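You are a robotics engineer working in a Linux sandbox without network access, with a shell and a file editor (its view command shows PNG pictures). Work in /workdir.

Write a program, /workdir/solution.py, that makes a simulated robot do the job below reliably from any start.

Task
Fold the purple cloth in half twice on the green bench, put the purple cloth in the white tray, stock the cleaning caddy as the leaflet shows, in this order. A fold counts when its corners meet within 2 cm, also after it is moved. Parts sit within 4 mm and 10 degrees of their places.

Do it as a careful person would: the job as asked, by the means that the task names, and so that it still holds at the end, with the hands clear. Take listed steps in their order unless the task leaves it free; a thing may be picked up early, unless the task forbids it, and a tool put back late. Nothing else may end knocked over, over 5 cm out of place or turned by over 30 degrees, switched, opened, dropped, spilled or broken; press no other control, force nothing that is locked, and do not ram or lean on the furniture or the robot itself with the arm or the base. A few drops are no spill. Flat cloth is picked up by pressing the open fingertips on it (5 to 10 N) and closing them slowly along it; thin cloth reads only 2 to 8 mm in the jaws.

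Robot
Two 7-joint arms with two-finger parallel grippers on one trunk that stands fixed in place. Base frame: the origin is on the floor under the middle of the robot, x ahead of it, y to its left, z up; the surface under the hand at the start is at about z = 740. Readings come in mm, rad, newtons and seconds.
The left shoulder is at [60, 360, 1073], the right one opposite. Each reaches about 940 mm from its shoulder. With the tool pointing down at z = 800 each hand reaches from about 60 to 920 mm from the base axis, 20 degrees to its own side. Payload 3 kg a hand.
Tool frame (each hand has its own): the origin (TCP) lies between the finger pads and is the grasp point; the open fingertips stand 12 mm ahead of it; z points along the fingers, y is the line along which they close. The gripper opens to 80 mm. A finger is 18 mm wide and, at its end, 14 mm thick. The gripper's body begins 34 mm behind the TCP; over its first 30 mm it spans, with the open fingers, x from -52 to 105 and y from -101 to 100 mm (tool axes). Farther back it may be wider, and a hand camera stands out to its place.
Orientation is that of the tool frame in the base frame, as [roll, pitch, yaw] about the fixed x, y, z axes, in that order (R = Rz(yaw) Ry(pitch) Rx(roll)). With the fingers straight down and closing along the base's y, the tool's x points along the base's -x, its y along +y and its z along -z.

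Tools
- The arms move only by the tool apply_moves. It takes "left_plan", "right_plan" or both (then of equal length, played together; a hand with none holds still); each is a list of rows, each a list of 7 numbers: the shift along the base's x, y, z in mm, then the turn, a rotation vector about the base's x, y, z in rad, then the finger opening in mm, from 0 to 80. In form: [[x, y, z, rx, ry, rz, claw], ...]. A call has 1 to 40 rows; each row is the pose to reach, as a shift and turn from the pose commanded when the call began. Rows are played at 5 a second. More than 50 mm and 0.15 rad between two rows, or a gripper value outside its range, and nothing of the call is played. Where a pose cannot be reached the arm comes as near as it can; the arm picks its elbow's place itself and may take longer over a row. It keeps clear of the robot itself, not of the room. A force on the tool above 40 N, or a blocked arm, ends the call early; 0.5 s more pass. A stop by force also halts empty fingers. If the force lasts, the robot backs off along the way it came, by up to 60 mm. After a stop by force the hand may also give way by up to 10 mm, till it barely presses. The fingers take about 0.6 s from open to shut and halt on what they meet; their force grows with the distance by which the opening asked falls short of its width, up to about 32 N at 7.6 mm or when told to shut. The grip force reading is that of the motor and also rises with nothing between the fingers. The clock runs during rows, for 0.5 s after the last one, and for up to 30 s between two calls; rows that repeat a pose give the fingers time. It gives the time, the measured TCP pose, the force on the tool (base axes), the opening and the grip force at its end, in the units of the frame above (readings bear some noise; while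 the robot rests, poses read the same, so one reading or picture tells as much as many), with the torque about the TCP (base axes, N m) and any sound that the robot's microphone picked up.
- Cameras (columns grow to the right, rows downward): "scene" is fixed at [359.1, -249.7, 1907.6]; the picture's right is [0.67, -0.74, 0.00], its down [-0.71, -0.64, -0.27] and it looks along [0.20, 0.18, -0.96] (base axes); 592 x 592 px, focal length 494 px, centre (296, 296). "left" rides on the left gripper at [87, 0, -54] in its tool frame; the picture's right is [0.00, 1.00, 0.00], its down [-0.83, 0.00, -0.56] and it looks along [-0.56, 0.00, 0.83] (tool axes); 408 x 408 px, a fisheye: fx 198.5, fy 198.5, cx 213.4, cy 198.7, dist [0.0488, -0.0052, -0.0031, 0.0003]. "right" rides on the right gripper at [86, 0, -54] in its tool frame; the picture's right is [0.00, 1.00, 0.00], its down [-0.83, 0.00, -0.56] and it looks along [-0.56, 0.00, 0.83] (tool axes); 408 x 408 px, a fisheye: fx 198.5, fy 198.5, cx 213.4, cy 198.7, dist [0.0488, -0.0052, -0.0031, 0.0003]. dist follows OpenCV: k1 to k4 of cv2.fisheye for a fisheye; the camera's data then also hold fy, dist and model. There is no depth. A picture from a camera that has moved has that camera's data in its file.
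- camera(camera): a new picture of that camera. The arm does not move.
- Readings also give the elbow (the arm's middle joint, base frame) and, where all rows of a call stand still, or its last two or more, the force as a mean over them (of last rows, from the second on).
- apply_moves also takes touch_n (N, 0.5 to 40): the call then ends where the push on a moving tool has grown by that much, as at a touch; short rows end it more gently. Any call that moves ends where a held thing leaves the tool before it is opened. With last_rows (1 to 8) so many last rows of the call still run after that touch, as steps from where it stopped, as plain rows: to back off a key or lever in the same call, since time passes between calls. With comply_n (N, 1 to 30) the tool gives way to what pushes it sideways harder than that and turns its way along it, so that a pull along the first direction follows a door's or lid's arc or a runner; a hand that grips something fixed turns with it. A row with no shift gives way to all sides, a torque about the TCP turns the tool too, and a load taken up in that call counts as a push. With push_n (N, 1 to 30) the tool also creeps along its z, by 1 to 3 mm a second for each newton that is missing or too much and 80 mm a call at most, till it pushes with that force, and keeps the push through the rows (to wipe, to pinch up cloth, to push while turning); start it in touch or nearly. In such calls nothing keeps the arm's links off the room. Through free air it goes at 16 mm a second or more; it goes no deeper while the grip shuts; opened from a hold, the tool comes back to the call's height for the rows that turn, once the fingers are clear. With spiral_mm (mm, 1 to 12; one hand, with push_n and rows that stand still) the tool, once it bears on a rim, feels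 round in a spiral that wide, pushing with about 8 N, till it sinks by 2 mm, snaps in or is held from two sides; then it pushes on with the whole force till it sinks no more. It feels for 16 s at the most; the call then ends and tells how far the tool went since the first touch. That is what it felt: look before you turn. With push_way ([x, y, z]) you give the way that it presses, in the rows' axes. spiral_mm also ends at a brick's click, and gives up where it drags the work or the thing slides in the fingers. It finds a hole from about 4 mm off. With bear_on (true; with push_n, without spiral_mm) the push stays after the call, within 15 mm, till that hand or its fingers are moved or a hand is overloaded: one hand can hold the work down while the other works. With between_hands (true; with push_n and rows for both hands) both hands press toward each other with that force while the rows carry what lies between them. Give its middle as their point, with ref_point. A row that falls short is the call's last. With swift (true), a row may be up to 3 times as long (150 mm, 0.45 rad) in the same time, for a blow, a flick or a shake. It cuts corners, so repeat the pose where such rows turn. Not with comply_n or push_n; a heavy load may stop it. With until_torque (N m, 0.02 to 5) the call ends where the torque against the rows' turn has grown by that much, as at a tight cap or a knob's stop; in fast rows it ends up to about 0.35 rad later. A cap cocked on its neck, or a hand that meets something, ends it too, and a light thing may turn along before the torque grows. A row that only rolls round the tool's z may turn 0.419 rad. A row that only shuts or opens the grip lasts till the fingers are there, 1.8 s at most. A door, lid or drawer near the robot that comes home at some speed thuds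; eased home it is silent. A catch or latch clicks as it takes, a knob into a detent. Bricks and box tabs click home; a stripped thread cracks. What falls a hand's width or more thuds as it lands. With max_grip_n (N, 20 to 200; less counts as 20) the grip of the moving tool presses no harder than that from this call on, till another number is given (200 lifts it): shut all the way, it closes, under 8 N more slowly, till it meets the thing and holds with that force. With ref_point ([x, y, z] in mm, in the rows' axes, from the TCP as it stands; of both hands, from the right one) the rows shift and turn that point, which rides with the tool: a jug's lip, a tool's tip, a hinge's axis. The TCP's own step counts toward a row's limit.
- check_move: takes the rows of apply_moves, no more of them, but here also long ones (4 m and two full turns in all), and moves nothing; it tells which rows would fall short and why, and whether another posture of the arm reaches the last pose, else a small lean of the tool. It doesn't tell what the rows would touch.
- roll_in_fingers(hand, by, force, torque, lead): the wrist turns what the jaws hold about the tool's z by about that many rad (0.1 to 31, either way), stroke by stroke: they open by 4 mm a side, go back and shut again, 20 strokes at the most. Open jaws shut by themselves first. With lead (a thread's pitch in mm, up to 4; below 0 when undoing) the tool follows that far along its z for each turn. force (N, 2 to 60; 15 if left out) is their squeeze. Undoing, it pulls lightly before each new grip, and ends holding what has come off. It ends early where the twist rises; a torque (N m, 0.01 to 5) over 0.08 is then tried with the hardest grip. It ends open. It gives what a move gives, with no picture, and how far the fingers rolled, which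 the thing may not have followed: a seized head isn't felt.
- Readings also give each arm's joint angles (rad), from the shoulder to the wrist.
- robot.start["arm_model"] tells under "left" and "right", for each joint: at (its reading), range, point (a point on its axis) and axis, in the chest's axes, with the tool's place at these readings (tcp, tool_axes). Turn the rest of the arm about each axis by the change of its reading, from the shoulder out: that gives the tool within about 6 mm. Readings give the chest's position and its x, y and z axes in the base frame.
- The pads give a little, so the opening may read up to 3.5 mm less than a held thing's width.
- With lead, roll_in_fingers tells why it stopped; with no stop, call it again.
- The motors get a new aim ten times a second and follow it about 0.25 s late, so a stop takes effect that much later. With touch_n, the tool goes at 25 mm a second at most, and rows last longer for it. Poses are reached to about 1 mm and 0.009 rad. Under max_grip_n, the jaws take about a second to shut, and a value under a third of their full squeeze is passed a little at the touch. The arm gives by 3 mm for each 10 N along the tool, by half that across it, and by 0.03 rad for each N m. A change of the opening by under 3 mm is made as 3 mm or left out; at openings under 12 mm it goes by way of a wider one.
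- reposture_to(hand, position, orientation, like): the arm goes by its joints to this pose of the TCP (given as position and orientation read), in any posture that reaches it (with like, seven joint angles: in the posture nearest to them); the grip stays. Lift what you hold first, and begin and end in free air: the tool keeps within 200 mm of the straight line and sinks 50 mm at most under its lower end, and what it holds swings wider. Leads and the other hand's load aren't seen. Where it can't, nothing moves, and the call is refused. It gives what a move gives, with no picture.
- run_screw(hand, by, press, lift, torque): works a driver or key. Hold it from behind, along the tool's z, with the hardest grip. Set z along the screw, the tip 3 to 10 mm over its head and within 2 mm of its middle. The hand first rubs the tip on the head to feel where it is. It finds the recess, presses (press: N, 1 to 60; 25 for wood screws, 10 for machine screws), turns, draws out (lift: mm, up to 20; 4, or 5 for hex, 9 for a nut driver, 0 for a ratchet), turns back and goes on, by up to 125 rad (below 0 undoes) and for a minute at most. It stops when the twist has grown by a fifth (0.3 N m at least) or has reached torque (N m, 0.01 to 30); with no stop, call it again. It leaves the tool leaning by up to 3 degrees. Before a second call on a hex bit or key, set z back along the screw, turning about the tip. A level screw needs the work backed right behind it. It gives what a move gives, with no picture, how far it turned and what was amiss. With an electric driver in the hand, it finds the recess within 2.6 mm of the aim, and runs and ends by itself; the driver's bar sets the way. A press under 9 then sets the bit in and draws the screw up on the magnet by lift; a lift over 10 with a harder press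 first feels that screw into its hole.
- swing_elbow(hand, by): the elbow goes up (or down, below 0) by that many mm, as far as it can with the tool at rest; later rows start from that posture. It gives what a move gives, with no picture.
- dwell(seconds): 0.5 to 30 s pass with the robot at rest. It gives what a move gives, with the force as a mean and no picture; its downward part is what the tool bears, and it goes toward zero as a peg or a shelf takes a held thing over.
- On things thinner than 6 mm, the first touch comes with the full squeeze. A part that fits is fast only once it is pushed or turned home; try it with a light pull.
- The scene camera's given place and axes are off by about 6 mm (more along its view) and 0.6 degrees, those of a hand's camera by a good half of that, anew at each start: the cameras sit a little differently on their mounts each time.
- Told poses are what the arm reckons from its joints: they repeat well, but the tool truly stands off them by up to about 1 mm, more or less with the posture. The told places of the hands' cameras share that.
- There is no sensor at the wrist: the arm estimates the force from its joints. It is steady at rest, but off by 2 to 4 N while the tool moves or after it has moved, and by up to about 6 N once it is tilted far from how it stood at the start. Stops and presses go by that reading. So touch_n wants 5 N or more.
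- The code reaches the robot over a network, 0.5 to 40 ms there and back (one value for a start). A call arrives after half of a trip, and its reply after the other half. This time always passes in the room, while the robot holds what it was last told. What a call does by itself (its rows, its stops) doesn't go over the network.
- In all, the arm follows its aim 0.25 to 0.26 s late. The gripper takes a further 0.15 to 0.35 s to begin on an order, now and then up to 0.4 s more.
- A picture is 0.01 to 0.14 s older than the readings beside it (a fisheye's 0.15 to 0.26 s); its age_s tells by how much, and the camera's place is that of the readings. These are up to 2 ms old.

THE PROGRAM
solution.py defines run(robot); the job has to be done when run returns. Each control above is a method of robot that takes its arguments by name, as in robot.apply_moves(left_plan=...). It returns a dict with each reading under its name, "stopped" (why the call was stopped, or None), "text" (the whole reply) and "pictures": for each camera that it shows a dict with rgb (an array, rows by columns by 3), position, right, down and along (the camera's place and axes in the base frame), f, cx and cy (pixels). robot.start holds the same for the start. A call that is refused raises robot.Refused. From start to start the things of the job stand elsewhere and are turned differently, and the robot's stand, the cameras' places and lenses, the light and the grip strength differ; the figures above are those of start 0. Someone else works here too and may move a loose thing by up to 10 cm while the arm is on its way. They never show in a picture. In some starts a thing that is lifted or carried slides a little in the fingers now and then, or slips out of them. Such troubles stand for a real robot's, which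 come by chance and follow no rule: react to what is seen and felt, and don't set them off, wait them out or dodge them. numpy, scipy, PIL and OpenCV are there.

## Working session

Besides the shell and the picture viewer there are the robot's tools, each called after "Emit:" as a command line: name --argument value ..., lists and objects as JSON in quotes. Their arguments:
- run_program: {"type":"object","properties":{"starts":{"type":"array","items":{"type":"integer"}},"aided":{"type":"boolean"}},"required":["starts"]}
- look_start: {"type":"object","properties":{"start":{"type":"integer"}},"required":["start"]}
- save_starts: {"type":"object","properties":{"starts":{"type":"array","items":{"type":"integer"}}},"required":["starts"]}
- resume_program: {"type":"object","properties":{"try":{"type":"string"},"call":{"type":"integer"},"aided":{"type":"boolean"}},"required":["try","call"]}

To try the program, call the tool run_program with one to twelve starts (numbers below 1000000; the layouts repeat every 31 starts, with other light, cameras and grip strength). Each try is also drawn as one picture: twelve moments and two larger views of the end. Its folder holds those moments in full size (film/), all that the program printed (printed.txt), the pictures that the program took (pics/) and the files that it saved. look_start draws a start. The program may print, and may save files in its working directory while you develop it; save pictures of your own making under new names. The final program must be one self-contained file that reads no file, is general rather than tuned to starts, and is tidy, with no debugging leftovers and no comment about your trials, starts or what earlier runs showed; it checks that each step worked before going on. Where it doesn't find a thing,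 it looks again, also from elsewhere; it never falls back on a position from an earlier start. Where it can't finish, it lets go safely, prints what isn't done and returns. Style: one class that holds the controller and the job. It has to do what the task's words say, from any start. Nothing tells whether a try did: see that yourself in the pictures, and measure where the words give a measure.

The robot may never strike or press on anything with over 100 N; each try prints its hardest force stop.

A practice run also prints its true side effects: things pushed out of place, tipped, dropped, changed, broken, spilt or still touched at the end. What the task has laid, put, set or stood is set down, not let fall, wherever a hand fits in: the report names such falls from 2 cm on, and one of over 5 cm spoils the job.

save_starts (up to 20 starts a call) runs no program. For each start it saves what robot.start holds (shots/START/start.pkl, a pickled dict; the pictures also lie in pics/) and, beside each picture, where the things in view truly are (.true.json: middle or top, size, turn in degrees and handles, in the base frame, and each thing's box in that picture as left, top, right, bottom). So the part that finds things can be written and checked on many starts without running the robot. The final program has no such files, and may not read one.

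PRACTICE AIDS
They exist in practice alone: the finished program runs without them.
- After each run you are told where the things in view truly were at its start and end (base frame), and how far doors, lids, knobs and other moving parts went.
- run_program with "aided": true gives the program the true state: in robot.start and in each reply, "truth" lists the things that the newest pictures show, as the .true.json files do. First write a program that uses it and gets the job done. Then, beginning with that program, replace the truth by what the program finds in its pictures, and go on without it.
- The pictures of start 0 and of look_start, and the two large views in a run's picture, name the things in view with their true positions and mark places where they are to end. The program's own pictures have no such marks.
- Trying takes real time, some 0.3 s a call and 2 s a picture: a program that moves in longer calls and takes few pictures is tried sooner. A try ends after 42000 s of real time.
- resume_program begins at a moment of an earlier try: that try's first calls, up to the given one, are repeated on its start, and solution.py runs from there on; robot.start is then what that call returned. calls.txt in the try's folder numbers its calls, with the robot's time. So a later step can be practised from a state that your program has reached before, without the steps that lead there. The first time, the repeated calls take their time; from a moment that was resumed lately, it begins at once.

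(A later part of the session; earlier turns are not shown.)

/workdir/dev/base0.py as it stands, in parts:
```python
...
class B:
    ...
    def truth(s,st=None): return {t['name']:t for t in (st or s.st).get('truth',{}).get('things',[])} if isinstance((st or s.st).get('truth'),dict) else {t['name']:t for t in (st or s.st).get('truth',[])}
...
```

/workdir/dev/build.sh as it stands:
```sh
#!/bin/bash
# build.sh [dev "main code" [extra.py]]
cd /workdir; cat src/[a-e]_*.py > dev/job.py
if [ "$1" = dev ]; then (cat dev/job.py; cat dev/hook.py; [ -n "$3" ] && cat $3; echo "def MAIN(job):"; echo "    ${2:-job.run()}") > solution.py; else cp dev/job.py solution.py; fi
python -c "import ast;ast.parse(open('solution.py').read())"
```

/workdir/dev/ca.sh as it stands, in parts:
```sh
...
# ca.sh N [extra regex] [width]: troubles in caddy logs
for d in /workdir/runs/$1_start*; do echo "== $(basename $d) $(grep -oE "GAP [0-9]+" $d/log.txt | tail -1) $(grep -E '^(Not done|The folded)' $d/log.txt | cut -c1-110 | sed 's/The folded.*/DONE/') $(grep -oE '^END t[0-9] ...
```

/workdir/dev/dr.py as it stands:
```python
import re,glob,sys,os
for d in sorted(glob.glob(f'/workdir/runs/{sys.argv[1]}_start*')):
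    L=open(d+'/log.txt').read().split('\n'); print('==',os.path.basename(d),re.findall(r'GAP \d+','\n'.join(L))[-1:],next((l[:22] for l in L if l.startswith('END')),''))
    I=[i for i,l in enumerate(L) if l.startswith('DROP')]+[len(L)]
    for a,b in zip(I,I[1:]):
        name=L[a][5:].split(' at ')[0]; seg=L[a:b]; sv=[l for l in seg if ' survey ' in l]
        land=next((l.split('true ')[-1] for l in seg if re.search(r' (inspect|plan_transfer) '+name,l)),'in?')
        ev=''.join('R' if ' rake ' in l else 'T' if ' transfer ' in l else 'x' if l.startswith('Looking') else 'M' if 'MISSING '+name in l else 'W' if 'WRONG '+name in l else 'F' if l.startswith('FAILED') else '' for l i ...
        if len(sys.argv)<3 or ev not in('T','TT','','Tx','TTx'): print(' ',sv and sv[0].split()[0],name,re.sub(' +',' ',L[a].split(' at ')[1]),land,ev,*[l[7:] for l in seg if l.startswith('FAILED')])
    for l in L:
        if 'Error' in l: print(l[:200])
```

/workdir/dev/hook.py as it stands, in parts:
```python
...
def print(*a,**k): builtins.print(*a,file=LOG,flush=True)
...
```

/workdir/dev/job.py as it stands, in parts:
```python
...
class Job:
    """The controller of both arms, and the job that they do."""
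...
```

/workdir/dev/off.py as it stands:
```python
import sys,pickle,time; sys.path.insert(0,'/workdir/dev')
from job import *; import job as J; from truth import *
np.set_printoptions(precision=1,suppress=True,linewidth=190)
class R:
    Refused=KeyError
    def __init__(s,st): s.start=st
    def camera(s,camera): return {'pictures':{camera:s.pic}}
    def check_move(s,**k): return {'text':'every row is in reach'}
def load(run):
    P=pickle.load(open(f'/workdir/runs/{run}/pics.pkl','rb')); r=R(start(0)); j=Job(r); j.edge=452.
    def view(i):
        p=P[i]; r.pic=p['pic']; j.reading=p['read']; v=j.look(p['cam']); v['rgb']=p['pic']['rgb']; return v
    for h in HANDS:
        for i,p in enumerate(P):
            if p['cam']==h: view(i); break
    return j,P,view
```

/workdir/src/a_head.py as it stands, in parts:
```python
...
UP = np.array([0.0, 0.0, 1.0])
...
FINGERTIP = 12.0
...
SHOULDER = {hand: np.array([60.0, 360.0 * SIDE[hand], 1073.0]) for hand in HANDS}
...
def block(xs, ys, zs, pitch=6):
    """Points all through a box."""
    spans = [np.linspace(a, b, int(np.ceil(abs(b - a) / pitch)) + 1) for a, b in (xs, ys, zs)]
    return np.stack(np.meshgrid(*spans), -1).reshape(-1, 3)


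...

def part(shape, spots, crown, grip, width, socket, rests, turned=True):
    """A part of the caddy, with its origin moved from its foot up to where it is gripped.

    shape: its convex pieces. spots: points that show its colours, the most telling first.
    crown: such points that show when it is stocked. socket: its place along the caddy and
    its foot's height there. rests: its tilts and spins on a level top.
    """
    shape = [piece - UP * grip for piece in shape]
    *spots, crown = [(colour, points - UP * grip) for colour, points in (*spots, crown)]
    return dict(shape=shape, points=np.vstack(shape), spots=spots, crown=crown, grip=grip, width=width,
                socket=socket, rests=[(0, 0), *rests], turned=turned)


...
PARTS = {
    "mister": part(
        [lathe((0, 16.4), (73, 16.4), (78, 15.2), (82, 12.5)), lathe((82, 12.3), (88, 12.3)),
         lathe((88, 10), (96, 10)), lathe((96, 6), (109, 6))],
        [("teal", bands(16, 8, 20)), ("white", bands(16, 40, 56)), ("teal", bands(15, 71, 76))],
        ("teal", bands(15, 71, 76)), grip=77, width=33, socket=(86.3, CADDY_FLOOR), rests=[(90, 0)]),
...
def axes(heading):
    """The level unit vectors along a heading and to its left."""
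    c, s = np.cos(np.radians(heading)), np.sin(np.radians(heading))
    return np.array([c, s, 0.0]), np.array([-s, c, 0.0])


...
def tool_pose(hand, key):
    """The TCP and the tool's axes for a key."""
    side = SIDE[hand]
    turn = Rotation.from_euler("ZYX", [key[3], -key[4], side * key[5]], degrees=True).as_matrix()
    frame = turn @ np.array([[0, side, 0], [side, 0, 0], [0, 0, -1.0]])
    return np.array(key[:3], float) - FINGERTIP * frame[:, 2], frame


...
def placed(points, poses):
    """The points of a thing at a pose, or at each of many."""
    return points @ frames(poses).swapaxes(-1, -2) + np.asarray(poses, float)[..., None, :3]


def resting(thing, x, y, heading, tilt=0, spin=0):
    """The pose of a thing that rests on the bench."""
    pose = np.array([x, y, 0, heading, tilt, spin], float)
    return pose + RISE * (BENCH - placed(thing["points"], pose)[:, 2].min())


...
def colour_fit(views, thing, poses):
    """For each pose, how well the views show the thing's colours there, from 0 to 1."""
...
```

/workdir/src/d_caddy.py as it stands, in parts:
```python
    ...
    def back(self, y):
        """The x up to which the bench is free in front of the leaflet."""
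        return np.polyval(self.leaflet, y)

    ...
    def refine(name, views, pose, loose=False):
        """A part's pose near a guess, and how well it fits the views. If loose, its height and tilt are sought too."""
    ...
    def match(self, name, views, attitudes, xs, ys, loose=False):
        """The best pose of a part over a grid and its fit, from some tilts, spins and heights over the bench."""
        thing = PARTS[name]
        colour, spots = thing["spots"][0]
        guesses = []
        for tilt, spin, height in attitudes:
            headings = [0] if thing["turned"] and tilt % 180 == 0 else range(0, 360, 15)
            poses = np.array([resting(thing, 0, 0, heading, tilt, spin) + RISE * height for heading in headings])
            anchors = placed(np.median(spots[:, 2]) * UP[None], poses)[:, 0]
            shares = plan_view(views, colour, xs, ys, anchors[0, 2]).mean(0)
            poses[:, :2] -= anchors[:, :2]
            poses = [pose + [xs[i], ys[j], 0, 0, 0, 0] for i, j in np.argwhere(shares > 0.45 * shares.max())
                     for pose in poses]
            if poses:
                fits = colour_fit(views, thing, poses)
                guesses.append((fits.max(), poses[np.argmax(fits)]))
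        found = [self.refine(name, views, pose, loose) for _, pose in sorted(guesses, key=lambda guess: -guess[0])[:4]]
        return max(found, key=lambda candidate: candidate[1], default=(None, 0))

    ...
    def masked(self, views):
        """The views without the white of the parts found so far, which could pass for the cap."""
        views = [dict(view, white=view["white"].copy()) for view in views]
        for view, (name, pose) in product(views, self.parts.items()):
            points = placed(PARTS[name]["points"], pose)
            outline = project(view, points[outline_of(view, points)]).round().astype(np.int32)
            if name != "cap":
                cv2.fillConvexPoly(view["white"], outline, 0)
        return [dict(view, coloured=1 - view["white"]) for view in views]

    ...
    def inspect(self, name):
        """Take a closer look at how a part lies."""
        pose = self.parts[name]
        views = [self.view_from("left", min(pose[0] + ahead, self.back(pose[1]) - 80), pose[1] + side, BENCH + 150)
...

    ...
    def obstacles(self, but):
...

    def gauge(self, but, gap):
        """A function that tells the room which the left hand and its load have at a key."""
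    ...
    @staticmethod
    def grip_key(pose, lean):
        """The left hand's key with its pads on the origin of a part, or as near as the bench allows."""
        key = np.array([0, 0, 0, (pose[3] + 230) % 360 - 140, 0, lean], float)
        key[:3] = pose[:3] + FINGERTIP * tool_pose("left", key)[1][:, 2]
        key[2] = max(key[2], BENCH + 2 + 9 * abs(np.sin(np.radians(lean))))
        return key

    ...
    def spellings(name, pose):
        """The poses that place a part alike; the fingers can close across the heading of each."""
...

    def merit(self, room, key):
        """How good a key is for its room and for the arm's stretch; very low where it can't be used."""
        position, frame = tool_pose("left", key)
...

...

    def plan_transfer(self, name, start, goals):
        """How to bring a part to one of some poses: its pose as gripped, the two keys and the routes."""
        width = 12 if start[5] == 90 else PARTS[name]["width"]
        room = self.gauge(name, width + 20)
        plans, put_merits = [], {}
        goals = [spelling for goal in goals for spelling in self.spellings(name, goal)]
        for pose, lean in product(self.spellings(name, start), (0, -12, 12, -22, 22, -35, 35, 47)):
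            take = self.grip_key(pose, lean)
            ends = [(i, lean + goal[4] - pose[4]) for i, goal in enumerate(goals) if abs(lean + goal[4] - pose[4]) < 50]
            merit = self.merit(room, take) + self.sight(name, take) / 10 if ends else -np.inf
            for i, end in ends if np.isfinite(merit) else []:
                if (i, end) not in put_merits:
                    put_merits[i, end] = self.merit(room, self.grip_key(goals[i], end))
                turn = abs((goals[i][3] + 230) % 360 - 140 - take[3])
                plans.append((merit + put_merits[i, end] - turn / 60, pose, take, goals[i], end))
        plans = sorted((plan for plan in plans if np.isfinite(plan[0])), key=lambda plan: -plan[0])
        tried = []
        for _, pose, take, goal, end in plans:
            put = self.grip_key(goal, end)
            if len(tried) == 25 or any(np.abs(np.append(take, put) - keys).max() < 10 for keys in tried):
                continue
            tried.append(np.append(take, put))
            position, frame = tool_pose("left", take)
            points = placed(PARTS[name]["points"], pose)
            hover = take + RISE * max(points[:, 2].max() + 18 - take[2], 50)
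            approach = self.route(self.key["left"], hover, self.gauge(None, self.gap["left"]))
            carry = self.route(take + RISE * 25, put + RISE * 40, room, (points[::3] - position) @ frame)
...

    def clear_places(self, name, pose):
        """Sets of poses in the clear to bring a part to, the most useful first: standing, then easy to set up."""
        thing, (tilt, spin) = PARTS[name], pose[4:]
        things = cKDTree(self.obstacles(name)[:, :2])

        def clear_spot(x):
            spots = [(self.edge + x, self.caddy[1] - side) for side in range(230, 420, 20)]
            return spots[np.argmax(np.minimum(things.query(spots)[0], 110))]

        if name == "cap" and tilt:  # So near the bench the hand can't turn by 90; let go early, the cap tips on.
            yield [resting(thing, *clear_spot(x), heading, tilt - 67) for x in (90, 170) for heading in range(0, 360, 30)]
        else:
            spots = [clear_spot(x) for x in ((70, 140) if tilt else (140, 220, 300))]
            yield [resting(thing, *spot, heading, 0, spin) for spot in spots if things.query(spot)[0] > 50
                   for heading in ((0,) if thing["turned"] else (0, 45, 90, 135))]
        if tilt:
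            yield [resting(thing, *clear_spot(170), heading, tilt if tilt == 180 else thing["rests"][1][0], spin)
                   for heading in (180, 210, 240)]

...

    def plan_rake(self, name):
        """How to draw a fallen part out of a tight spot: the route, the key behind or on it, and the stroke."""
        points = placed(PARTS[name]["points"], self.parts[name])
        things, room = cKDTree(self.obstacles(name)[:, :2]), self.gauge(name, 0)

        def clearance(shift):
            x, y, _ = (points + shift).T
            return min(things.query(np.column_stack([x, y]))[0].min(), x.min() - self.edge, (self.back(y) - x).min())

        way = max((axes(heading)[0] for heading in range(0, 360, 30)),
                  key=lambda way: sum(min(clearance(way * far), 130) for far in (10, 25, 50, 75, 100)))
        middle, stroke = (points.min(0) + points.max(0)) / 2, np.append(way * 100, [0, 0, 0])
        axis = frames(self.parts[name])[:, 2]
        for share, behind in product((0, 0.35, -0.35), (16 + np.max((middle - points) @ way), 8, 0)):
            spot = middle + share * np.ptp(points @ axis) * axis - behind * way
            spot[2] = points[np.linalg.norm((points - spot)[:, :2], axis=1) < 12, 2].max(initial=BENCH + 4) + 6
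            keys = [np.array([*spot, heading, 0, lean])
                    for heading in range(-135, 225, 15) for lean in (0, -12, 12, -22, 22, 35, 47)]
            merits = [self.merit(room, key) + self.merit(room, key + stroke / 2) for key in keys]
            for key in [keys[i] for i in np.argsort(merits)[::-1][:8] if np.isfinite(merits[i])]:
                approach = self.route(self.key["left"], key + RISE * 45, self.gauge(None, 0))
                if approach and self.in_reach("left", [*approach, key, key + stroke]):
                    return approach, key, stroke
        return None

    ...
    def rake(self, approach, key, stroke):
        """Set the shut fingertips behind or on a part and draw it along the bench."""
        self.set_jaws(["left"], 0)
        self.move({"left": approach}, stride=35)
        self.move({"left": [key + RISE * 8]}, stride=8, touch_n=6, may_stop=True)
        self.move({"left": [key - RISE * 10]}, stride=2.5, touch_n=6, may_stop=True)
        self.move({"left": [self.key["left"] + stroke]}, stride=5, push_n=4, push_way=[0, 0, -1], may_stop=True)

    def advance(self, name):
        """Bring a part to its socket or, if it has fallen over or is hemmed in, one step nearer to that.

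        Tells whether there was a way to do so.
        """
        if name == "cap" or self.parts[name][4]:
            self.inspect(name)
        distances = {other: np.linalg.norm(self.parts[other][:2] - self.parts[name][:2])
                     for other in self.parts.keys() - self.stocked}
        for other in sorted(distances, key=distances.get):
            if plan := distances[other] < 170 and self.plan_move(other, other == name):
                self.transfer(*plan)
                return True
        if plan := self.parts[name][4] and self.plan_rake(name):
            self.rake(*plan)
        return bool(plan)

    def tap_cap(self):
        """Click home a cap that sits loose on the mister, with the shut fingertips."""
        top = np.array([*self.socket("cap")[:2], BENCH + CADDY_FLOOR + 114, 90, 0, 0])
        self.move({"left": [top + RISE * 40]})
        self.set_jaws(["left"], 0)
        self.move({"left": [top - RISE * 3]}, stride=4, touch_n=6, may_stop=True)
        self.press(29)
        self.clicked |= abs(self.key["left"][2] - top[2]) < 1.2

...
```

```bash
cd /workdir && f(){ awk -v a="$2" '$0~a{f=1} f' runs/070_start$1/log.txt | grep -vE "^END" | sed -E 's/caddy err [^|]*//; s/ +/ /g; s/stopped in row [0-9]+ \(left hand\): //; s/ 0\. 0\. 0\. *\]/]/; s/carry z [^|]*//; s/err \[[^]]*\]//; s/ t[0-9]+ / /; s/plan_//; s/; the comm.*//' | grep -E "$5" | cut -c1-${4:-175} | head -$3; }; f 1 '^DROP brush' 9 150 "rake b|TOUCH"; echo; f 29 '^DROP' 6 150 "rake m"; echo; f 3 'take mister' 5 150 "Look|DROP|thud|MOVED"; echo; f 11 '^DROP cap' 40 150 "blower" | tail -n 40 | grep -v MISS | head -4; f 6 '^DROP blower' 5 150 "Look|transfer blower take"
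```

```text
#573 rake brush [[581.1 398.4 788.7 60. 0. 22. ] [100. 0. 0.]] | true ([590, 398, 768], -80.0, 67)
 #577 ['TOUCH'] ('l', [585.3, 395.8, 793.8], [0.1, 0.9, 0.9], 0.0)
#597 rake brush [[582.1 398.5 787.3 75. 0. 22. ] [100. 0. 0.]] | true ([590, 398, 768], -80.0, 67)
 #601 ['TOUCH'] ('l', [586.8, 397.3, 791.8], [0.5, 1.1, 0.0], 0.0)
#621 rake brush [[583.7 400. 785.9 60. 0. 35. ] [100. 0. 0.]] | true ([591, 399, 767], -80.0, 67)
 #625 ['TOUCH'] ('l', [589.3, 396.5, 791.8], [0.3, 0.1, -0.3], 0.0)
#645 rake brush [[582.5 398.7 789.5 60. 0. 22. ] [100. 0. 0.]] | true ([591, 399, 767], -80.0, 67)
 #649 ['TOUCH'] ('l', [586.3, 397.2, 793.5], [-0.2, 1.4, 0.2], 0.0)
#669 rake brush [[584.2 399.8 786.2 60. 0. 35. ] [100. 0. 0.]] | true ([591, 399, 767], -80.0, 67)

#342 rake mister [[614. 297.4 750. 165. 0. 0. ] [ 86.6 -50. 0.]] | true ([674, 266, 757], -82.0, 90)
#370 rake mister [[615.9 283.1 750. 165. 0. 0. ] [ 86.6 -50. 0.]] | true ([677, 251, 757], 98.0, 90)
#398 rake mister [[671.1 261.5 750. 165. 0. 0. ] [ 50. -86.6 0.]] | true ([699, 214, 756], 92.0, 90)

DROP mister at [ 22.2 76.6 900. ]
 #142 ['heard: thud, thud'] ('l', [548.0, 424.0, 912.0], [-1.7, 0.0, 0.4], 0.0)
Looking again, as dropped.

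#342 survey | WRONG cap [0. 0. 0.]  true ([632, 305, 753], -174.0, 180) | blower [ 1.8 79. 0. ] err [-1.2 0.9 -0.2] true ([750, 377, 765], 110.0, 78) 
#377 survey | WRONG cap [0. 0. 0.]  true ([528, 57, 753], -87.0, 90) | blower [ 1.9 79. 0. ] err [-1.6 2. -0.2] true ([750, 377, 765], 110.0, 78) | br
#411 survey | blower [ 1.4 79. 0. ]  true ([750, 377, 765], 110.0, 78) | brush [328. 89. 0.] err [-1. 1.9 0.1] true ([833, 310, 749], -121.0, 89)
#452 survey | blower [ 1.5 79. 0. ]  true ([750, 377, 765], 110.0, 78) | brush [327.7 89. 0. ] err [-0.3 0.3 0.1] true ([833, 310, 749], -121.0, 89)
Looking again, as dropped.
#531 transfer blower take [727.9 185.5 825. 135. 0. 0. ] put [547.8 368.7 833. 135. 0. 0. ] | true ([728, 187, 799], -161.0, 0)
Looking again, as a move ended early: the held thing left the tool
#563 transfer blower take [623.5 264. 761. 56.7 0. 22. ] put [613.5 45.7 761. 90. 0. 22. ] | true ([660, 242, 764], -123.0, 78)
#598 transfer blower take [616.6 45.8 761. 90. 0. 22. ] put [613.5 46. 761. 90. 0. 22. ] | true ([660, 46, 764], -90.0, 78)
```

```bash
cd /workdir && python - <<'E'
import re
p='src/a_head.py'; s=open(p).read()
s=s.replace("def part(shape, spots, crown, grip, width, socket, rests, turned=True):","def part(shape, spots, crown, grip, socket, rests, turned=True):")
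s=s.replace('''crown=crown, grip=grip, width=width,
                socket=socket, rests''','''crown=crown, grip=grip,
                socket=socket, rests''')
s=re.sub(r" width=\d+,","",s)
open(p,'w').write(s)
p='src/d_caddy.py'; s=open(p).read()
s=s.replace('''    def grip_key(pose, lean):
        """The left hand's key with its pads on the origin of a part, or as near as the bench allows."""
        key = np.array([0, 0, 0, (pose[3] + 230) % 360 - 140, 0, lean], float)
        key[:3] = pose[:3] + FINGERTIP * tool_pose("left", key)[1][:, 2]
''','''    def grip_key(pose, lean, along):
        """The left hand's key with its pads so far along a part from its origin, or as near as the bench allows."""
        key = np.array([0, 0, 0, (pose[3] + 230) % 360 - 140, 0, lean], float)
        key[:3] = placed(along * UP[None], pose)[0] + FINGERTIP * tool_pose("left", key)[1][:, 2]
''')
s=s.replace('''    def plan_transfer(self, name, start, goals):''','''    def plan_transfer(self, name, start, goals, along=0):''')
s=s.replace('''        width = 12 if start[5] == 90 else PARTS[name]["width"]
''','''        body = PARTS[name]["points"]
        width = np.ptp(body[np.abs(body[:, 2] - along) < 9, 0 if start[5] else 1])
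''')
s=s.replace("take = self.grip_key(pose, lean)","take = self.grip_key(pose, lean, along)").replace("self.grip_key(goals[i], end))","self.grip_key(goals[i], end, along))").replace("put = self.grip_key(goal, end)","put = self.grip_key(goal, end, along)")
s=s.replace('''            points = placed(PARTS[name]["points"], pose)
            hover''','''            points = placed(body, pose)
            hover''')
old=s[s.index("    def clear_places(self, name, pose):"):s.index("    def plan_rake(self, name):")]
new='''    def open_spots(self, name, wanted, least):
        """A few spots with at least so much room, near a part but out of the wanted part's way."""
        spots = np.array([(x, y) for y in self.caddy[1] + np.arange(-420, 180, 20)
                          for x in np.arange(self.edge + least + 15, self.back(y) - 170, 20)])
        room = cKDTree(self.obstacles(name)[:, :2]).query(spots)[0]
        ways = [np.linalg.norm(spots - place[:2], axis=1) for place in (self.parts[name], self.parts[wanted])]
        fit = ((room > least) & (ways[1] > (30 if name == wanted else 220))
               & (np.abs(spots - self.caddy[:2]) > (125, 205)).any(1)
               & (np.linalg.norm(spots - SHOULDER["left"][:2], axis=1) < 730))
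        chosen = []
        for spot in spots[fit][np.argsort((ways[0] / 4 - np.minimum(room, least + 50))[fit])]:
            if all(np.linalg.norm(spot - other) > 100 for other in chosen):
                chosen.append(spot)
        return chosen[:4]

    def moves(self, name, wanted):
        """Transfers of a part, the most useful first: to its socket, standing in the open, lying in the open."""
        thing, pose = PARTS[name], self.parts[name]
        tilt = pose[4]
        if name == wanted and not tilt:
            yield pose, [self.socket(name)]
        goal_tilt = tilt - 67 if name == "cap" and tilt else 0  # So near the bench the hand can't turn by 90.
        headings = [0] if thing["turned"] and not goal_tilt else range(0, 360, 45)
        for start in [pose] if thing["turned"] or tilt else [pose, pose + [0, 0, 0, -90, 0, 90]]:
            yield start, [resting(thing, *spot, heading, goal_tilt, start[5])
                          for spot in self.open_spots(name, wanted, 60) for heading in headings]
        if tilt:
            goals = [resting(thing, *spot, heading, 180 if tilt == 180 else thing["rests"][1][0], pose[5])
                     for spot in self.open_spots(name, wanted, 115) for heading in (165, 195, 225)]
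            yield pose, goals
            yield pose, goals, 12 - thing["grip"]

'''
s=s.replace(old,new)
old=s[s.index("        way = max((axes(heading)[0] for heading in range(0, 360, 30)),"):s.index("                  key=lambda way")]
s=s.replace(old,'''        way = max((axes(self.parts[name][3] + turn)[0] for turn in (0, 90, 180, 270)),
''')
s=s.replace("stride=5, push_n=4,","stride=5, push_n=6,")
old=s[s.index("    def advance(self, name):"):s.index("    def tap_cap(self):")]
new='''    def advance(self, name):
        """Bring a part to its socket or, if it has fallen over or is hemmed in, one step nearer to that.

        Tells whether there was a way to do so.
        """
        if name == "cap" or self.parts[name][4]:
            self.inspect(name)
        distances = {other: np.linalg.norm(self.parts[other][:2] - self.parts[name][:2])
                     for other in self.parts.keys() - self.stocked}
        for other in sorted(distances, key=distances.get):
            for move in self.moves(other, name) if distances[other] < 170 else []:
                if plan := self.plan_transfer(other, *move):
                    self.transfer(*plan)
                    return True
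        if plan := self.parts[name][4] and self.plan_rake(name):
            self.rake(*plan)
        return bool(plan)

'''
s=s.replace(old,new)
s=s.replace('''        found = [self.refine(name, views, pose, loose) for _, pose in sorted(guesses, key=lambda guess: -guess[0])[:4]]
''','''        found = [self.refine(name, sorted(views, key=lambda view: -colour_fit([view], thing, pose)[0])[:4], pose, loose)
                 for _, pose in sorted(guesses, key=lambda guess: -guess[0])[:4]]
''')
open(p,'w').write(s)
E
bash dev/build.sh; cat > dev/t31.py <<'E'
from off import *
from multiprocessing import Pool
NAMES={'mister':'teal mister','cap':'white mister cap','blower':'red dust blower','brush':'yellow lens brush','swab tube':'blue swab tube','squeegee':'orange squeegee'}
def setup(s):
    T=truth(s); j=Job(R(start(s))); j.edge=447.; yb=T['green bench']['top'][1]
    j.caddy=np.array([547,yb+5,740,0,0,0.]); j.leaflet=(0,900.)
    j.clutter=np.vstack([block((520,790),(yb+222,yb+330),(750,780),10),block((480,880),(-420,-250),(750,780),10)])
    for n in PARTS:
        t=T.get(NAMES[n])
        if not t: return None
        j.parts[n]=resting(PARTS[n],*t['centre'][:2],0 if PARTS[n]['turned'] else t['yaw']+180)
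    return j
def one(seed):
    rng=np.random.default_rng(seed); j=setup(seed%31)
    if j is None: return None
    names=list(PARTS); k=rng.integers(6); name=names[k]; j.stocked=set(names[:k]); ev=[]
    for n in j.stocked: j.parts[n]=j.socket(n)
    def free(n,p):
        q=placed(PARTS[n]['points'],p); return cKDTree(j.obstacles(n)).query(q)[0].min()>4 and q[:,0].max()<898
    while True:
        rest=PARTS[name]['rests'][1 if rng.random()<.8 else -1]
        p=resting(PARTS[name],rng.uniform(560,880),j.caddy[1]+rng.uniform(-250,200),rng.uniform(0,360),*rest)
        if free(name,p): break
    j.parts[name]=p; j.inspect=lambda n:None
    def transfer(n,width,pose,take,goal,put,*a):
        g=goal.copy()
        if g[4]<0: g=g*[1,1,1,1,-1,1]+[0,0,0,180,0,0]
        if n=='cap' and g[4] and g[4]!=180: g=resting(PARTS[n],*g[:2],g[3],0 if g[4]<45 else 90)
        if g[5]==90 and not g[4]: g=g+[0,0,0,90,0,-90]
        j.parts[n]=g; s=np.allclose(g[:3],j.socket(n)[:3]); ev.append('S' if s else 'n' if n!=name else 'L' if g[4] else 'U')
        if s: j.stocked.add(n)
    def rake(app,key,stroke):
        ev.append('R' if key[2]<752 else 'r')
        for f in (.85,.6,.4,.2,.1) if key[2]<752 else (.2,.1):
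            if free(name,j.parts[name]+f*stroke): j.parts[name]=j.parts[name]+f*stroke; break
    j.transfer=transfer; j.rake=rake; t=time.time()
    for n in names[k:]:
        name=n
        for i in range(16):
            j.key['left']=np.array([680,j.caddy[1]-140,975,90,0,0.])
            if not j.advance(n): ev.append('F'); break
            if n in j.stocked: break
        if n not in j.stocked: return seed,names[k],(p-[547,j.caddy[1],0,0,0,0]).round()[[0,1,3,4]],''.join(ev)+' FAIL',n,(j.parts[n]-[547,j.caddy[1],0,0,0,0]).round()[[0,1,3,4]]
        if 'n' not in ev: break
    return seed,names[k],(p-[547,j.caddy[1],0,0,0,0]).round()[[0,1,3,4]],''.join(ev),round(time.time()-t)
if __name__=='__main__':
    import collections
    seeds=range(int(sys.argv[1]),int(sys.argv[2])) if len(sys.argv)==3 else map(int,sys.argv[2:])
    Rs=[r for r in Pool(2).imap(one,seeds) if r]
    print(len(Rs),collections.Counter(r[3].split('S')[0] for r in Rs).most_common(30))
    for r in Rs:
        if 'FAIL' in r[3] or len(r[3].split('S')[0])>7: print(*r)
E
cd dev; time timeout 560 python t31.py 0 60
```

```text
multiprocessing.pool.RemoteTraceback: 
"""
Traceback (most recent call last):
  File "/workdir/dev/t31.py", line 14, in one
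    rng=np.random.default_rng(seed); j=setup(seed%31)
                                       ~~~~~^^^^^^^^^
  File "/workdir/dev/t31.py", line 5, in setup
    T=truth(s); j=Job(R(start(s))); j.edge=447.; yb=T['green bench']['top'][1]
                                                    ~^^^^^^^^^^^^^^^
KeyError: 'green bench'
"""

The above exception was the direct cause of the following exception:

Traceback (most recent call last):
  File "/workdir/dev/t31.py", line 49, in <module>
    Rs=[r for r in Pool(2).imap(one,seeds) if r]
                   ~~~~~~~~~~~~^^^^^^^^^^^
KeyError: 'green bench'

real	0m6.447s
user	0m12.290s
sys	0m0.085s
```

```bash
cd /workdir/dev; python - <<'E'
p='t31.py'; s=open(p).read()
s=s.replace("j.edge=447.; yb=T['green bench']['top'][1]","j.edge=447.\n    if 'green bench' not in T: return None\n    yb=T['green bench']['top'][1]")
open(p,'w').write(s)
E
time timeout 570 python t31.py 0 80
```

```text
77 [('LU', 29), ('U', 13), ('LLU', 8), ('LLLLLLLLLLLLLLLL FAIL', 7), ('LLLLLU', 3), ('nLU', 3), ('LLLLLLU', 3), ('LLLU', 1), ('LLLLLLLU', 1), ('nnnnRU', 1), ('nrU', 1), ('RLU', 1), ('RU', 1), ('nRLU', 1), ('rRrRrRrRrRrRrRrR FAIL', 1), ('nnLU', 1), ('LLLLU', 1), ('nU', 1)]
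28 brush [ 258. -236.   18.   89.] LLLLLLLLLLLLLLLL FAIL brush [170.  80. 525.  89.]
33 squeegee [255.  -6.  73.  90.] LLLLLLLUS 2
39 squeegee [258.  47.  76.  90.] LLLLLLLLLLLLLLLL FAIL squeegee [170.  80. 525.  90.]
45 squeegee [257. 115. 184.  90.] LLLLLLLLLLLLLLLL FAIL squeegee [170.  40. 195.  90.]
50 swab tube [188. 188.  85.  90.] LLLLLLLLLLLLLLLL FAIL swab tube [170.  40. 525.  90.]
52 squeegee [ 179. -247.  198.   90.] LLLLLLLLLLLLLLLL FAIL squeegee [ 150. -280.  195.   90.]
59 swab tube [ 15. 188.  37.  90.] rRrRrRrRrRrRrRrR FAIL swab tube [ 15. 188.  37.  90.]
66 squeegee [266. -12.  50.  90.] LLLLLLLLLLLLLLLL FAIL squeegee [170.  20. 525.  90.]
71 squeegee [257.  36.  74.  90.] LLLLLLLLLLLLLLLL FAIL squeegee [170.  80. 525.  90.]
real	0m57.727s
user	1m53.786s
sys	0m0.161s
```

```bash
cd /workdir && python - <<'E'
p='src/d_caddy.py'; s=open(p).read()
old=s[s.index("    def open_spots(self, name, wanted, least):"):s.index("    def plan_rake(self, name):")]
new='''    def open_spots(self, name, wanted, least):
        """Spots beside and behind the caddy with at least so much room for a part, out of the wanted part's way."""
        things = cKDTree(self.obstacles(name)[:, :2])
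        for x, sides in product((75, 150, 225, 300), (np.arange(-420, -205, 15), np.arange(-205, 180, 15))):
            spots = np.column_stack([np.full(len(sides), self.edge + x), self.caddy[1] + sides])
            room = np.minimum(things.query(spots)[0], min(x, least + 50))
            room[(np.linalg.norm(spots - self.parts[wanted][:2], axis=1) < (30 if name == wanted else 220))
                 | (np.linalg.norm(spots - SHOULDER["left"][:2], axis=1) > 730)
                 | (np.abs(spots - self.caddy[:2]) < (120, 205)).all(1)] = 0
            if room.max() > least:
                yield spots[np.argmax(room - np.linalg.norm(spots - self.parts[name][:2], axis=1) / 1000)]

    def moves(self, name, wanted):
        """Transfers of a part, the most useful first: to its socket, to stand in the open, to lie ready for that."""
        thing, pose = PARTS[name], self.parts[name]
        tilt = pose[4]
        if name == wanted and not tilt:
            yield pose, [self.socket(name)]
        goal_tilt = tilt - 67 if name == "cap" and tilt else 0  # So near the bench the hand can't turn by 90.
        headings = [0] if thing["turned"] and not goal_tilt else range(0, 360, 45)
        for start in [pose] if thing["turned"] or tilt else [pose, pose + [0, 0, 0, -90, 0, 90]]:
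            yield start, [resting(thing, *spot, heading, goal_tilt, start[5])
                          for spot in self.open_spots(name, wanted, 60) for heading in headings]
        if tilt:
            room = self.gauge(name, 70)
            goals = [resting(thing, *spot, heading, 180 if tilt == 180 else thing["rests"][1][0], pose[5])
                     for spot in self.open_spots(name, wanted, 110) for heading in range(120, 300, 30)]
            goals = [goal for goal in goals
                     if max(self.merit(room, self.grip_key(spelling, 47, 0)) for spelling in self.spellings(name, goal)
                            if spelling[4] < 0) > -np.inf]
            yield pose, goals
            yield pose, goals, 12 - thing["grip"]

'''
s=s.replace(old,new)
s=s.replace('''                plans.append((merit + put_merits[i, end] - turn / 60, pose, take, goals[i], end))''','''                cost = turn / 60 + np.linalg.norm(goals[i][:2] - pose[:2]) / 100 + 3 * (goals[i][0] < self.edge + 90)
                plans.append((merit + put_merits[i, end] - cost, pose, take, goals[i], end))''')
open(p,'w').write(s)
E
bash dev/build.sh; cd dev; python - <<'E'
from off import *
import t31
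j=t31.setup(0); n='brush'; g=resting(PARTS[n],620,0,180,89); room=j.gauge(n,70)
for p in j.spellings(n,g):
    for l in (-47,47): k=j.grip_key(p,l,0); print(p[3:],l,k,j.merit(room,k))
E
```

```text
[180.  89.   0.] -47 [611.2  -0.  748.6 -90.    0.  -47. ] -inf
[180.  89.   0.] 47 [628.8   0.  748.6 -90.    0.   47. ] -0.7019404220292742
[360. -89.   0.] -47 [628.8  -0.  748.6  90.    0.  -47. ] -inf
[360. -89.   0.] 47 [611.2   0.  748.6  90.    0.   47. ] -inf
```

```bash
cd /workdir && python - <<'E'
p='src/d_caddy.py'; s=open(p).read()
old=s[s.index("            goals = [goal for goal in goals\n"):s.index("            yield pose, goals\n")]
new='''            goals = [goal for goal in goals if self.merit(room, self.grip_key(goal, 47, 0)) > -np.inf]
'''
s=s.replace(old,new).replace("for heading in range(120, 300, 30)]","for heading in range(195, 300, 25)]")
open(p,'w').write(s)
E
bash dev/build.sh; cd dev; time timeout 570 python t31.py 0 240
```

```text
232 [('LU', 140), ('U', 51), ('nLU', 11), ('RLU', 8), ('nU', 4), ('nnLU', 3), ('nRU', 3), ('nnnnRU', 1), ('nrU', 1), ('RU', 1), ('nRLU', 1), ('rRrRrRrRrRrRrRrR FAIL', 1), ('rRLU', 1), ('nnRLU', 1), ('RnRU', 1), ('nRnRLU', 1), ('rRRnRLU', 1), ('nnRU', 1), ('nnU', 1)]
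59 swab tube [ 15. 188.  37.  90.] rRrRrRrRrRrRrRrR FAIL swab tube [ 15. 188.  37.  90.]
real	2m49.151s
user	5m34.862s
sys	0m0.358s
```

```bash
cd /workdir && bash dev/build.sh dev "X(job,200)" dev/x8.py
```

```text
(no output)
```

Emit:
run_program --starts '[11,29,30,1,3,6]' --aided true

```text
start 11: the program ran to its end; ended at 1695 s after 1237 calls; force stops 0; side effects: dp plate was pushed out of place; picture: runs/071_start11/film.png
truly, at the start (base frame, mm): purple cloth middle [682.0, -113.0, 741.0], its own corners [[472.0, 28.0, 741.0], [539.0, -321.0, 741.0], [889.0, -250.0, 741.0], [824.0, 90.0, 741.0]], 100% lying open; green bench top [797.0, 283.0, 740.0], turned -90.0 degrees; tray top [710.0, -454.0, 744.0], turned -90.0 degrees; teal mister middle [857.0, 351.0, 794.0], turned -15.0 degrees; red dust blower middle [684.0, 366.0, 799.0], turned -172.0 degrees; yellow lens brush middle [776.0, 346.0, 792.0], turned -84.0 degrees; blue swab tube middle [723.0, 139.0, 781.0], turned 155.0 degrees; orange squeegee middle [777.0, 239.0, 771.0], turned -95.0 degrees; white mister cap middle [804.0, 181.0, 753.0], turned 14.0 degrees; brass thumb nut middle [547.0, 658.0, 753.0], turned -90.0 degrees; brass thumb nut middle [547.0, 578.0, 753.0], turned -90.0 degrees; brass thumb nut middle [599.0, 618.0, 753.0], turned -90.0 degrees; white tray middle [710.0, -454.0, 755.0], turned -90.0 degrees; brass thumb nut middle [599.0, 538.0, 753.0], turned -90.0 degrees; clamp rest middle [652.0, 598.0, 746.0], turned -90.0 degrees; red frame middle [637.0, 833.0, 756.0], turned 180.0 degrees
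truly, at the end (base frame, mm): purple cloth middle [697.0, -452.0, 747.0], its own corners [[610.0, -374.0, 750.0], [610.0, -369.0, 745.0], [606.0, -372.0, 747.0], [608.0, -370.0, 748.0]], 26% lying open; green bench top [797.0, 283.0, 740.0], turned -90.0 degrees; tray top [710.0, -454.0, 744.0], turned -90.0 degrees; teal mister middle [547.0, 374.0, 802.0], turned -83.0 degrees; red dust blower middle [715.0, 199.0, 764.0], turned 25.0 degrees; yellow lens brush middle [674.0, 83.0, 792.0], turned -83.0 degrees; blue swab tube middle [723.0, 138.0, 781.0], turned 155.0 degrees; orange squeegee middle [599.0, 84.0, 771.0], turned -135.0 degrees; white mister cap middle [547.0, 374.0, 849.0], turned 180.0 degrees; cleaning caddy middle [547.0, 288.0, 757.0], turned -90.0 degrees; leaflet middle [1004.0, 226.0, 873.0], turned -91.0 degrees; white tray middle [710.0, -454.0, 755.0], turned -90.0 degrees; clear press plate middle [704.0, 502.0, 766.0], turned -88.0 degrees

start 29: the program ran to its end; ended at 943 s after 675 calls; force stops 0; side effects: none; picture: runs/071_start29/film.png
truly, at the start (base frame, mm): purple cloth middle [676.0, -104.0, 741.0], its own corners [[485.0, 61.0, 741.0], [509.0, -293.0, 741.0], [865.0, -264.0, 741.0], [841.0, 81.0, 741.0]], 100% lying open; green bench top [797.0, 233.0, 740.0], turned -90.0 degrees; tray top [727.0, -497.0, 744.0], turned -96.0 degrees; teal mister middle [780.0, 172.0, 794.0], turned -4.0 degrees; red dust blower middle [698.0, 312.0, 799.0], turned -141.0 degrees; yellow lens brush middle [730.0, 240.0, 792.0], turned -128.0 degrees; blue swab tube middle [693.0, 193.0, 781.0], turned 106.0 degrees; orange squeegee middle [646.0, 119.0, 771.0], turned -80.0 degrees; white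 mister cap middle [691.0, 400.0, 753.0], turned 94.0 degrees; cleaning caddy middle [547.0, 238.0, 757.0], turned -90.0 degrees; brass thumb nut middle [599.0, 488.0, 753.0], turned -90.0 degrees; white tray middle [727.0, -497.0, 755.0], turned -96.0 degrees; leaflet middle [982.0, 263.0, 873.0], turned -85.0 degrees; brass thumb nut middle [547.0, 528.0, 753.0], turned -90.0 degrees
truly, at the end (base frame, mm): purple cloth middle [712.0, -504.0, 748.0], its own corners [[641.0, -411.0, 751.0], [639.0, -406.0, 745.0], [632.0, -415.0, 747.0], [641.0, -407.0, 747.0]], 26% lying open; green bench top [797.0, 233.0, 740.0], turned -90.0 degrees; tray top [727.0, -497.0, 744.0], turned -96.0 degrees; teal mister middle [662.0, 299.0, 757.0], turned 37.0 degrees; red dust blower middle [698.0, 312.0, 799.0], turned -141.0 degrees; yellow lens brush middle [730.0, 240.0, 792.0], turned -128.0 degrees; blue swab tube middle [693.0, 193.0, 781.0], turned 106.0 degrees; orange squeegee middle [646.0, 119.0, 771.0], turned -80.0 degrees; white mister cap middle [691.0, 400.0, 753.0], turned 94.0 degrees; cleaning caddy middle [547.0, 238.0, 757.0], turned -90.0 degrees; leaflet middle [982.0, 263.0, 873.0], turned -85.0 degrees; white tray middle [727.0, -497.0, 755.0], turned -96.0 degrees

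start 30: the program ran to its end; ended at 1721 s after 1178 calls; force stops 0; side effects: dp plate was pushed out of place; picture: runs/071_start30/film.png
truly, at the start (base frame, mm): purple cloth middle [691.0, -47.0, 741.0], its own corners [[478.0, 89.0, 741.0], [553.0, -258.0, 741.0], [901.0, -179.0, 741.0], [828.0, 159.0, 741.0]], 100% lying open; green bench top [797.0, 333.0, 740.0], turned -90.0 degrees; tray top [597.0, -398.0, 744.0], turned -94.0 degrees; teal mister middle [844.0, 350.0, 794.0], turned -128.0 degrees; red dust blower middle [742.0, 232.0, 799.0], turned 178.0 degrees; yellow lens brush middle [773.0, 387.0, 792.0], turned -111.0 degrees; blue swab tube middle [700.0, 448.0, 781.0], turned 133.0 degrees; orange squeegee middle [711.0, 344.0, 771.0], turned -60.0 degrees; white mister cap middle [812.0, 258.0, 753.0], turned -138.0 degrees; cleaning caddy middle [547.0, 338.0, 757.0], turned -90.0 degrees; brass thumb nut middle [599.0, 588.0, 753.0], turned -90.0 degrees; brass thumb nut middle [547.0, 628.0, 753.0], turned -90.0 degrees; white tray middle [597.0, -398.0, 755.0], turned -94.0 degrees; brass thumb nut middle [599.0, 668.0, 753.0], turned -90.0 degrees; clamp rest middle [652.0, 648.0, 746.0], turned -90.0 degrees; clear press plate middle [707.0, 648.0, 770.0], turned -90.0 degrees
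truly, at the end (base frame, mm): purple cloth middle [584.0, -400.0, 747.0], its own corners [[504.0, -311.0, 750.0], [505.0, -314.0, 745.0], [500.0, -317.0, 746.0], [500.0, -313.0, 748.0]], 26% lying open; green bench top [797.0, 333.0, 740.0], turned -90.0 degrees; tray top [597.0, -398.0, 744.0], turned -94.0 degrees; teal mister middle [547.0, 423.0, 802.0], turned 150.0 degrees; red dust blower middle [547.0, 370.0, 807.0], turned -68.0 degrees; yellow lens brush middle [548.0, 325.0, 800.0], turned 26.0 degrees; blue swab tube middle [547.0, 285.0, 789.0], turned 134.0 degrees; orange squeegee middle [548.0, 243.0, 779.0], turned -89.0 degrees; white mister cap middle [547.0, 423.0, 849.0], turned 11.0 degrees; cleaning caddy middle [547.0, 337.0, 757.0], turned -90.0 degrees; leaflet middle [1014.0, 343.0, 873.0], turned -86.0 degrees; white tray middle [597.0, -398.0, 755.0], turned -94.0 degrees; clear press plate middle [706.0, 549.0, 765.0], turned -90.0 degrees

start 1: the program ran to its end; ended at 1224 s after 824 calls; force stops 0; side effects: none; picture: runs/071_start1/film.png
truly, at the start (base frame, mm): purple cloth middle [678.0, -14.0, 741.0], its own corners [[467.0, 126.0, 741.0], [536.0, -223.0, 741.0], [886.0, -149.0, 741.0], [818.0, 190.0, 741.0]], 100% lying open; green bench top [797.0, 383.0, 740.0], turned -90.0 degrees; tray top [763.0, -391.0, 744.0], turned -97.0 degrees; teal mister middle [804.0, 503.0, 794.0], turned -7.0 degrees; red dust blower middle [670.0, 521.0, 799.0], turned -136.0 degrees; yellow lens brush middle [725.0, 378.0, 792.0], turned -126.0 degrees; blue swab tube middle [754.0, 447.0, 781.0], turned 32.0 degrees; orange squeegee middle [731.0, 326.0, 771.0], turned -104.0 degrees; white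 mister cap middle [639.0, 278.0, 753.0], turned -65.0 degrees; brass thumb nut middle [547.0, 678.0, 753.0], turned -90.0 degrees; brass thumb nut middle [547.0, 758.0, 753.0], turned -90.0 degrees; white tray middle [763.0, -391.0, 755.0], turned -97.0 degrees; brass thumb nut middle [599.0, 718.0, 753.0], turned -90.0 degrees; brass thumb nut middle [599.0, 638.0, 753.0], turned -90.0 degrees
truly, at the end (base frame, mm): purple cloth middle [751.0, -392.0, 747.0], its own corners [[674.0, -301.0, 750.0], [675.0, -299.0, 745.0], [669.0, -304.0, 747.0], [673.0, -298.0, 747.0]], 26% lying open; green bench top [797.0, 383.0, 740.0], turned -90.0 degrees; tray top [763.0, -391.0, 744.0], turned -97.0 degrees; teal mister middle [547.0, 472.0, 802.0], turned 46.0 degrees; red dust blower middle [547.0, 420.0, 807.0], turned -134.0 degrees; yellow lens brush middle [546.0, 374.0, 800.0], turned -136.0 degrees; blue swab tube middle [548.0, 334.0, 789.0], turned 33.0 degrees; orange squeegee middle [546.0, 292.0, 779.0], turned -90.0 degrees; white mister cap middle [547.0, 472.0, 849.0], turned 8.0 degrees; cleaning caddy middle [547.0, 386.0, 757.0], turned -90.0 degrees; leaflet middle [1013.0, 229.0, 873.0], turned -91.0 degrees; white tray middle [763.0, -391.0, 755.0], turned -97.0 degrees

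start 3: the program ran to its end; ended at 1123 s after 787 calls; force stops 0; side effects: dp rest right was pushed out of place; picture: runs/071_start3/film.png
truly, at the start (base frame, mm): purple cloth middle [707.0, -37.0, 741.0], its own corners [[501.0, 110.0, 741.0], [558.0, -240.0, 741.0], [910.0, -180.0, 741.0], [855.0, 162.0, 741.0]], 100% lying open; green bench top [797.0, 333.0, 740.0], turned -90.0 degrees; tray top [715.0, -407.0, 744.0], turned -95.0 degrees; teal mister middle [766.0, 326.0, 794.0], turned 3.0 degrees; red dust blower middle [738.0, 485.0, 799.0], turned 119.0 degrees; yellow lens brush middle [784.0, 264.0, 792.0], turned -76.0 degrees; blue swab tube middle [721.0, 352.0, 781.0], turned 5.0 degrees; orange squeegee middle [656.0, 240.0, 771.0], turned -82.0 degrees; white mister cap middle [806.0, 519.0, 753.0], turned 105.0 degrees; cleaning caddy middle [547.0, 338.0, 757.0], turned -90.0 degrees; brass thumb nut middle [599.0, 588.0, 753.0], turned -90.0 degrees; white tray middle [715.0, -407.0, 755.0], turned -95.0 degrees; brass thumb nut middle [547.0, 628.0, 753.0], turned -90.0 degrees
truly, at the end (base frame, mm): purple cloth middle [704.0, -404.0, 751.0], its own corners [[622.0, -319.0, 750.0], [622.0, -321.0, 745.0], [619.0, -323.0, 746.0], [620.0, -319.0, 748.0]], 25% lying open; green bench top [797.0, 333.0, 740.0], turned -90.0 degrees; tray top [715.0, -407.0, 744.0], turned -95.0 degrees; teal mister middle [585.0, 422.0, 802.0], turned 7.0 degrees; red dust blower middle [590.0, 370.0, 807.0], turned 155.0 degrees; yellow lens brush middle [581.0, 344.0, 770.0], turned 156.0 degrees; blue swab tube middle [749.0, 148.0, 781.0], turned 5.0 degrees; orange squeegee middle [674.0, 136.0, 771.0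], turned -90.0 degrees; white mister cap middle [585.0, 422.0, 849.0], turned 110.0 degrees; cleaning caddy middle [592.0, 336.0, 757.0], turned -86.0 degrees; brass thumb nut middle [550.0, 477.0, 753.0], turned -90.0 degrees; clear press plate middle [644.0, 534.0, 770.0], turned -60.0 degrees; brass thumb nut middle [496.0, 514.0, 753.0], turned -86.0 degrees; clamp rest middle [600.0, 541.0, 746.0], turned -86.0 degrees; brass thumb nut middle [544.0, 557.0, 754.0], turned -122.0 degrees; brass thumb nut middle [491.0, 594.0, 753.0], turned -86.0 degrees

start 6: the program ran to its end; ended at 893 s after 679 calls; force stops 0; side effects: none; picture: runs/071_start6/film.png
truly, at the start (base frame, mm): purple cloth middle [683.0, -42.0, 741.0], its own corners [[471.0, 96.0, 741.0], [543.0, -252.0, 741.0], [892.0, -175.0, 741.0], [822.0, 163.0, 741.0]], 100% lying open; green bench top [797.0, 333.0, 740.0], turned -90.0 degrees; tray top [632.0, -418.0, 744.0], turned -98.0 degrees; teal mister middle [759.0, 406.0, 794.0], turned -27.0 degrees; red dust blower middle [770.0, 322.0, 799.0], turned -155.0 degrees; yellow lens brush middle [653.0, 414.0, 792.0], turned -124.0 degrees; blue swab tube middle [691.0, 282.0, 781.0], turned -85.0 degrees; orange squeegee middle [672.0, 233.0, 771.0], turned -64.0 degrees; white mister cap middle [741.0, 236.0, 753.0], turned -97.0 degrees; brass thumb nut middle [547.0, 708.0, 753.0], turned -90.0 degrees; brass thumb nut middle [547.0, 628.0, 753.0], turned -90.0 degrees; brass thumb nut middle [599.0, 668.0, 753.0], turned -90.0 degrees; brass thumb nut middle [599.0, 588.0, 753.0], turned -90.0 degrees; white tray middle [632.0, -418.0, 755.0], turned -98.0 degrees
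truly, at the end (base frame, mm): purple cloth middle [620.0, -419.0, 747.0], its own corners [[549.0, -326.0, 750.0], [549.0, -323.0, 745.0], [546.0, -324.0, 746.0], [547.0, -322.0, 748.0]], 26% lying open; green bench top [797.0, 333.0, 740.0], turned -90.0 degrees; tray top [632.0, -418.0, 744.0], turned -98.0 degrees; teal mister middle [660.0, 384.0, 757.0], turned 85.0 degrees; red dust blower middle [770.0, 322.0, 799.0], turned -155.0 degrees; yellow lens brush middle [697.0, 457.0, 749.0], turned -46.0 degrees; blue swab tube middle [691.0, 282.0, 781.0], turned -85.0 degrees; orange squeegee middle [672.0, 233.0, 771.0], turned -64.0 degrees; white mister cap middle [741.0, 236.0, 753.0], turned -97.0 degrees; cleaning caddy middle [547.0, 338.0, 757.0], turned -90.0 degrees; leaflet middle [995.0, 351.0, 873.0], turned -92.0 degrees; white tray middle [632.0, -418.0, 755.0], turned -98.0 degrees
```

```bash
cd /workdir && python dev/dr.py 071
```

```text
== 071_start1 ['GAP 8'] END t1224 real 1395 {'
  #148 mister [ 64.5 93.6 900. ] ([620, 588, 757], 92.0, 90) TRRTTT
  #342 cap [ 64.4 -50.1 860. ] ([661, 409, 753], -1.0, 180) WxWxWxWxWTWTxT
  #611 blower [ 132.2 -117.1 880. ] ([679, 271, 799], -136.0, 0) T
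  #671 brush [ 66.4 -8.8 860. ] ([612, 376, 793], -136.0, 0) T
  #731 swab tube [145.6 -28.6 860. ] ([692, 356, 781], 31.0, 0) T
  #791 squeegee [183.9 -62.1 799. ] ([724, 325, 771], -113.0, 0) T
== 071_start11 ['GAP 7'] END t1695 real 1808 {'
  #143 mister [180.3 73.3 940. ] ([776, 311, 757], 47.0, 90) TTTTT
  #356 cap [ 22.7 50.3 877.1] ([603, 271, 753], 89.0, 90) WTWTWTWRT
  #573 blower [198.7 36.1 880. ] ([714, 206, 765], 20.0, 78) xxxxxxxxxxxxxxxxxxxxxxxF blower the blower can't be put in its place ([715, 199, 764], 25.0, 78) [545.8 288.2]
== 071_start29 ['GAP 12'] END t943 real 1208 {'m
  #146 mister [ 12. 68.3 900. ] ([662, 299, 757], 37.0, 90) xxxxxxxxxxxxxxxxxxxxxxxF mister the mister can't be put in its place ([662, 299, 757], 37.0, 90) [547.1 237.5]
== 071_start3 ['GAP 6'] END t1123 real 1439 {'
  #147 mister [ 65.9 57.1 900. ] ([615, 393, 794], 3.0, 0) T
  #215 cap [109.1 190.5 840. ] ([659, 534, 753], 105.0, 0) T
  #300 blower [ 42.1 34.8 880. ] ([638, 361, 764], 109.0, 78) TTT
  #454 brush [ 23.7 -16.3 846.6] ([534, 346, 769], 150.0, 116) WRWRWRWRWRWRRRRRRRTWxWxWxWxWRF brush the caddy can't be found ([581, 344, 770], 156.0, 117) [592.3 340.8]
== 071_start30 ['GAP 8'] END t1721 real 1872 {'
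  #147 mister [177.2 -1.4 880. ] ([772, 353, 757], -77.0, 90) TTTTRRxTTTTTTTR
  #635 cap [ 11.4 -28.6 865.8] ([701, 282, 753], 18.0, 90) WTWTT
  #805 blower [ 27.8 -57.5 880. ] ([639, 232, 764], -92.0, 78) TTT
  #946 brush [ 38.4 -161.9 860. ] ([686, 181, 749], -16.0, 89) TT
  #1053 swab tube [ 26.2 -233.9 840. ] ([573, 101, 781], 135.0, 0) TT
  #1147 squeegee [ -12.6 -204.7 799. ] ([537, 143, 771], -171.0, 0) T
== 071_start6 ['GAP 6'] END t893 real 1215 {'m
  #150 mister [ 40.3 58.7 860. ] ([660, 384, 757], 85.0, 90) xxxxxxxxxxxxxxxxxxxxxxxF mister the mister can't be put in its place ([660, 384, 757], 85.0, 90) [546.8 336.2]
```

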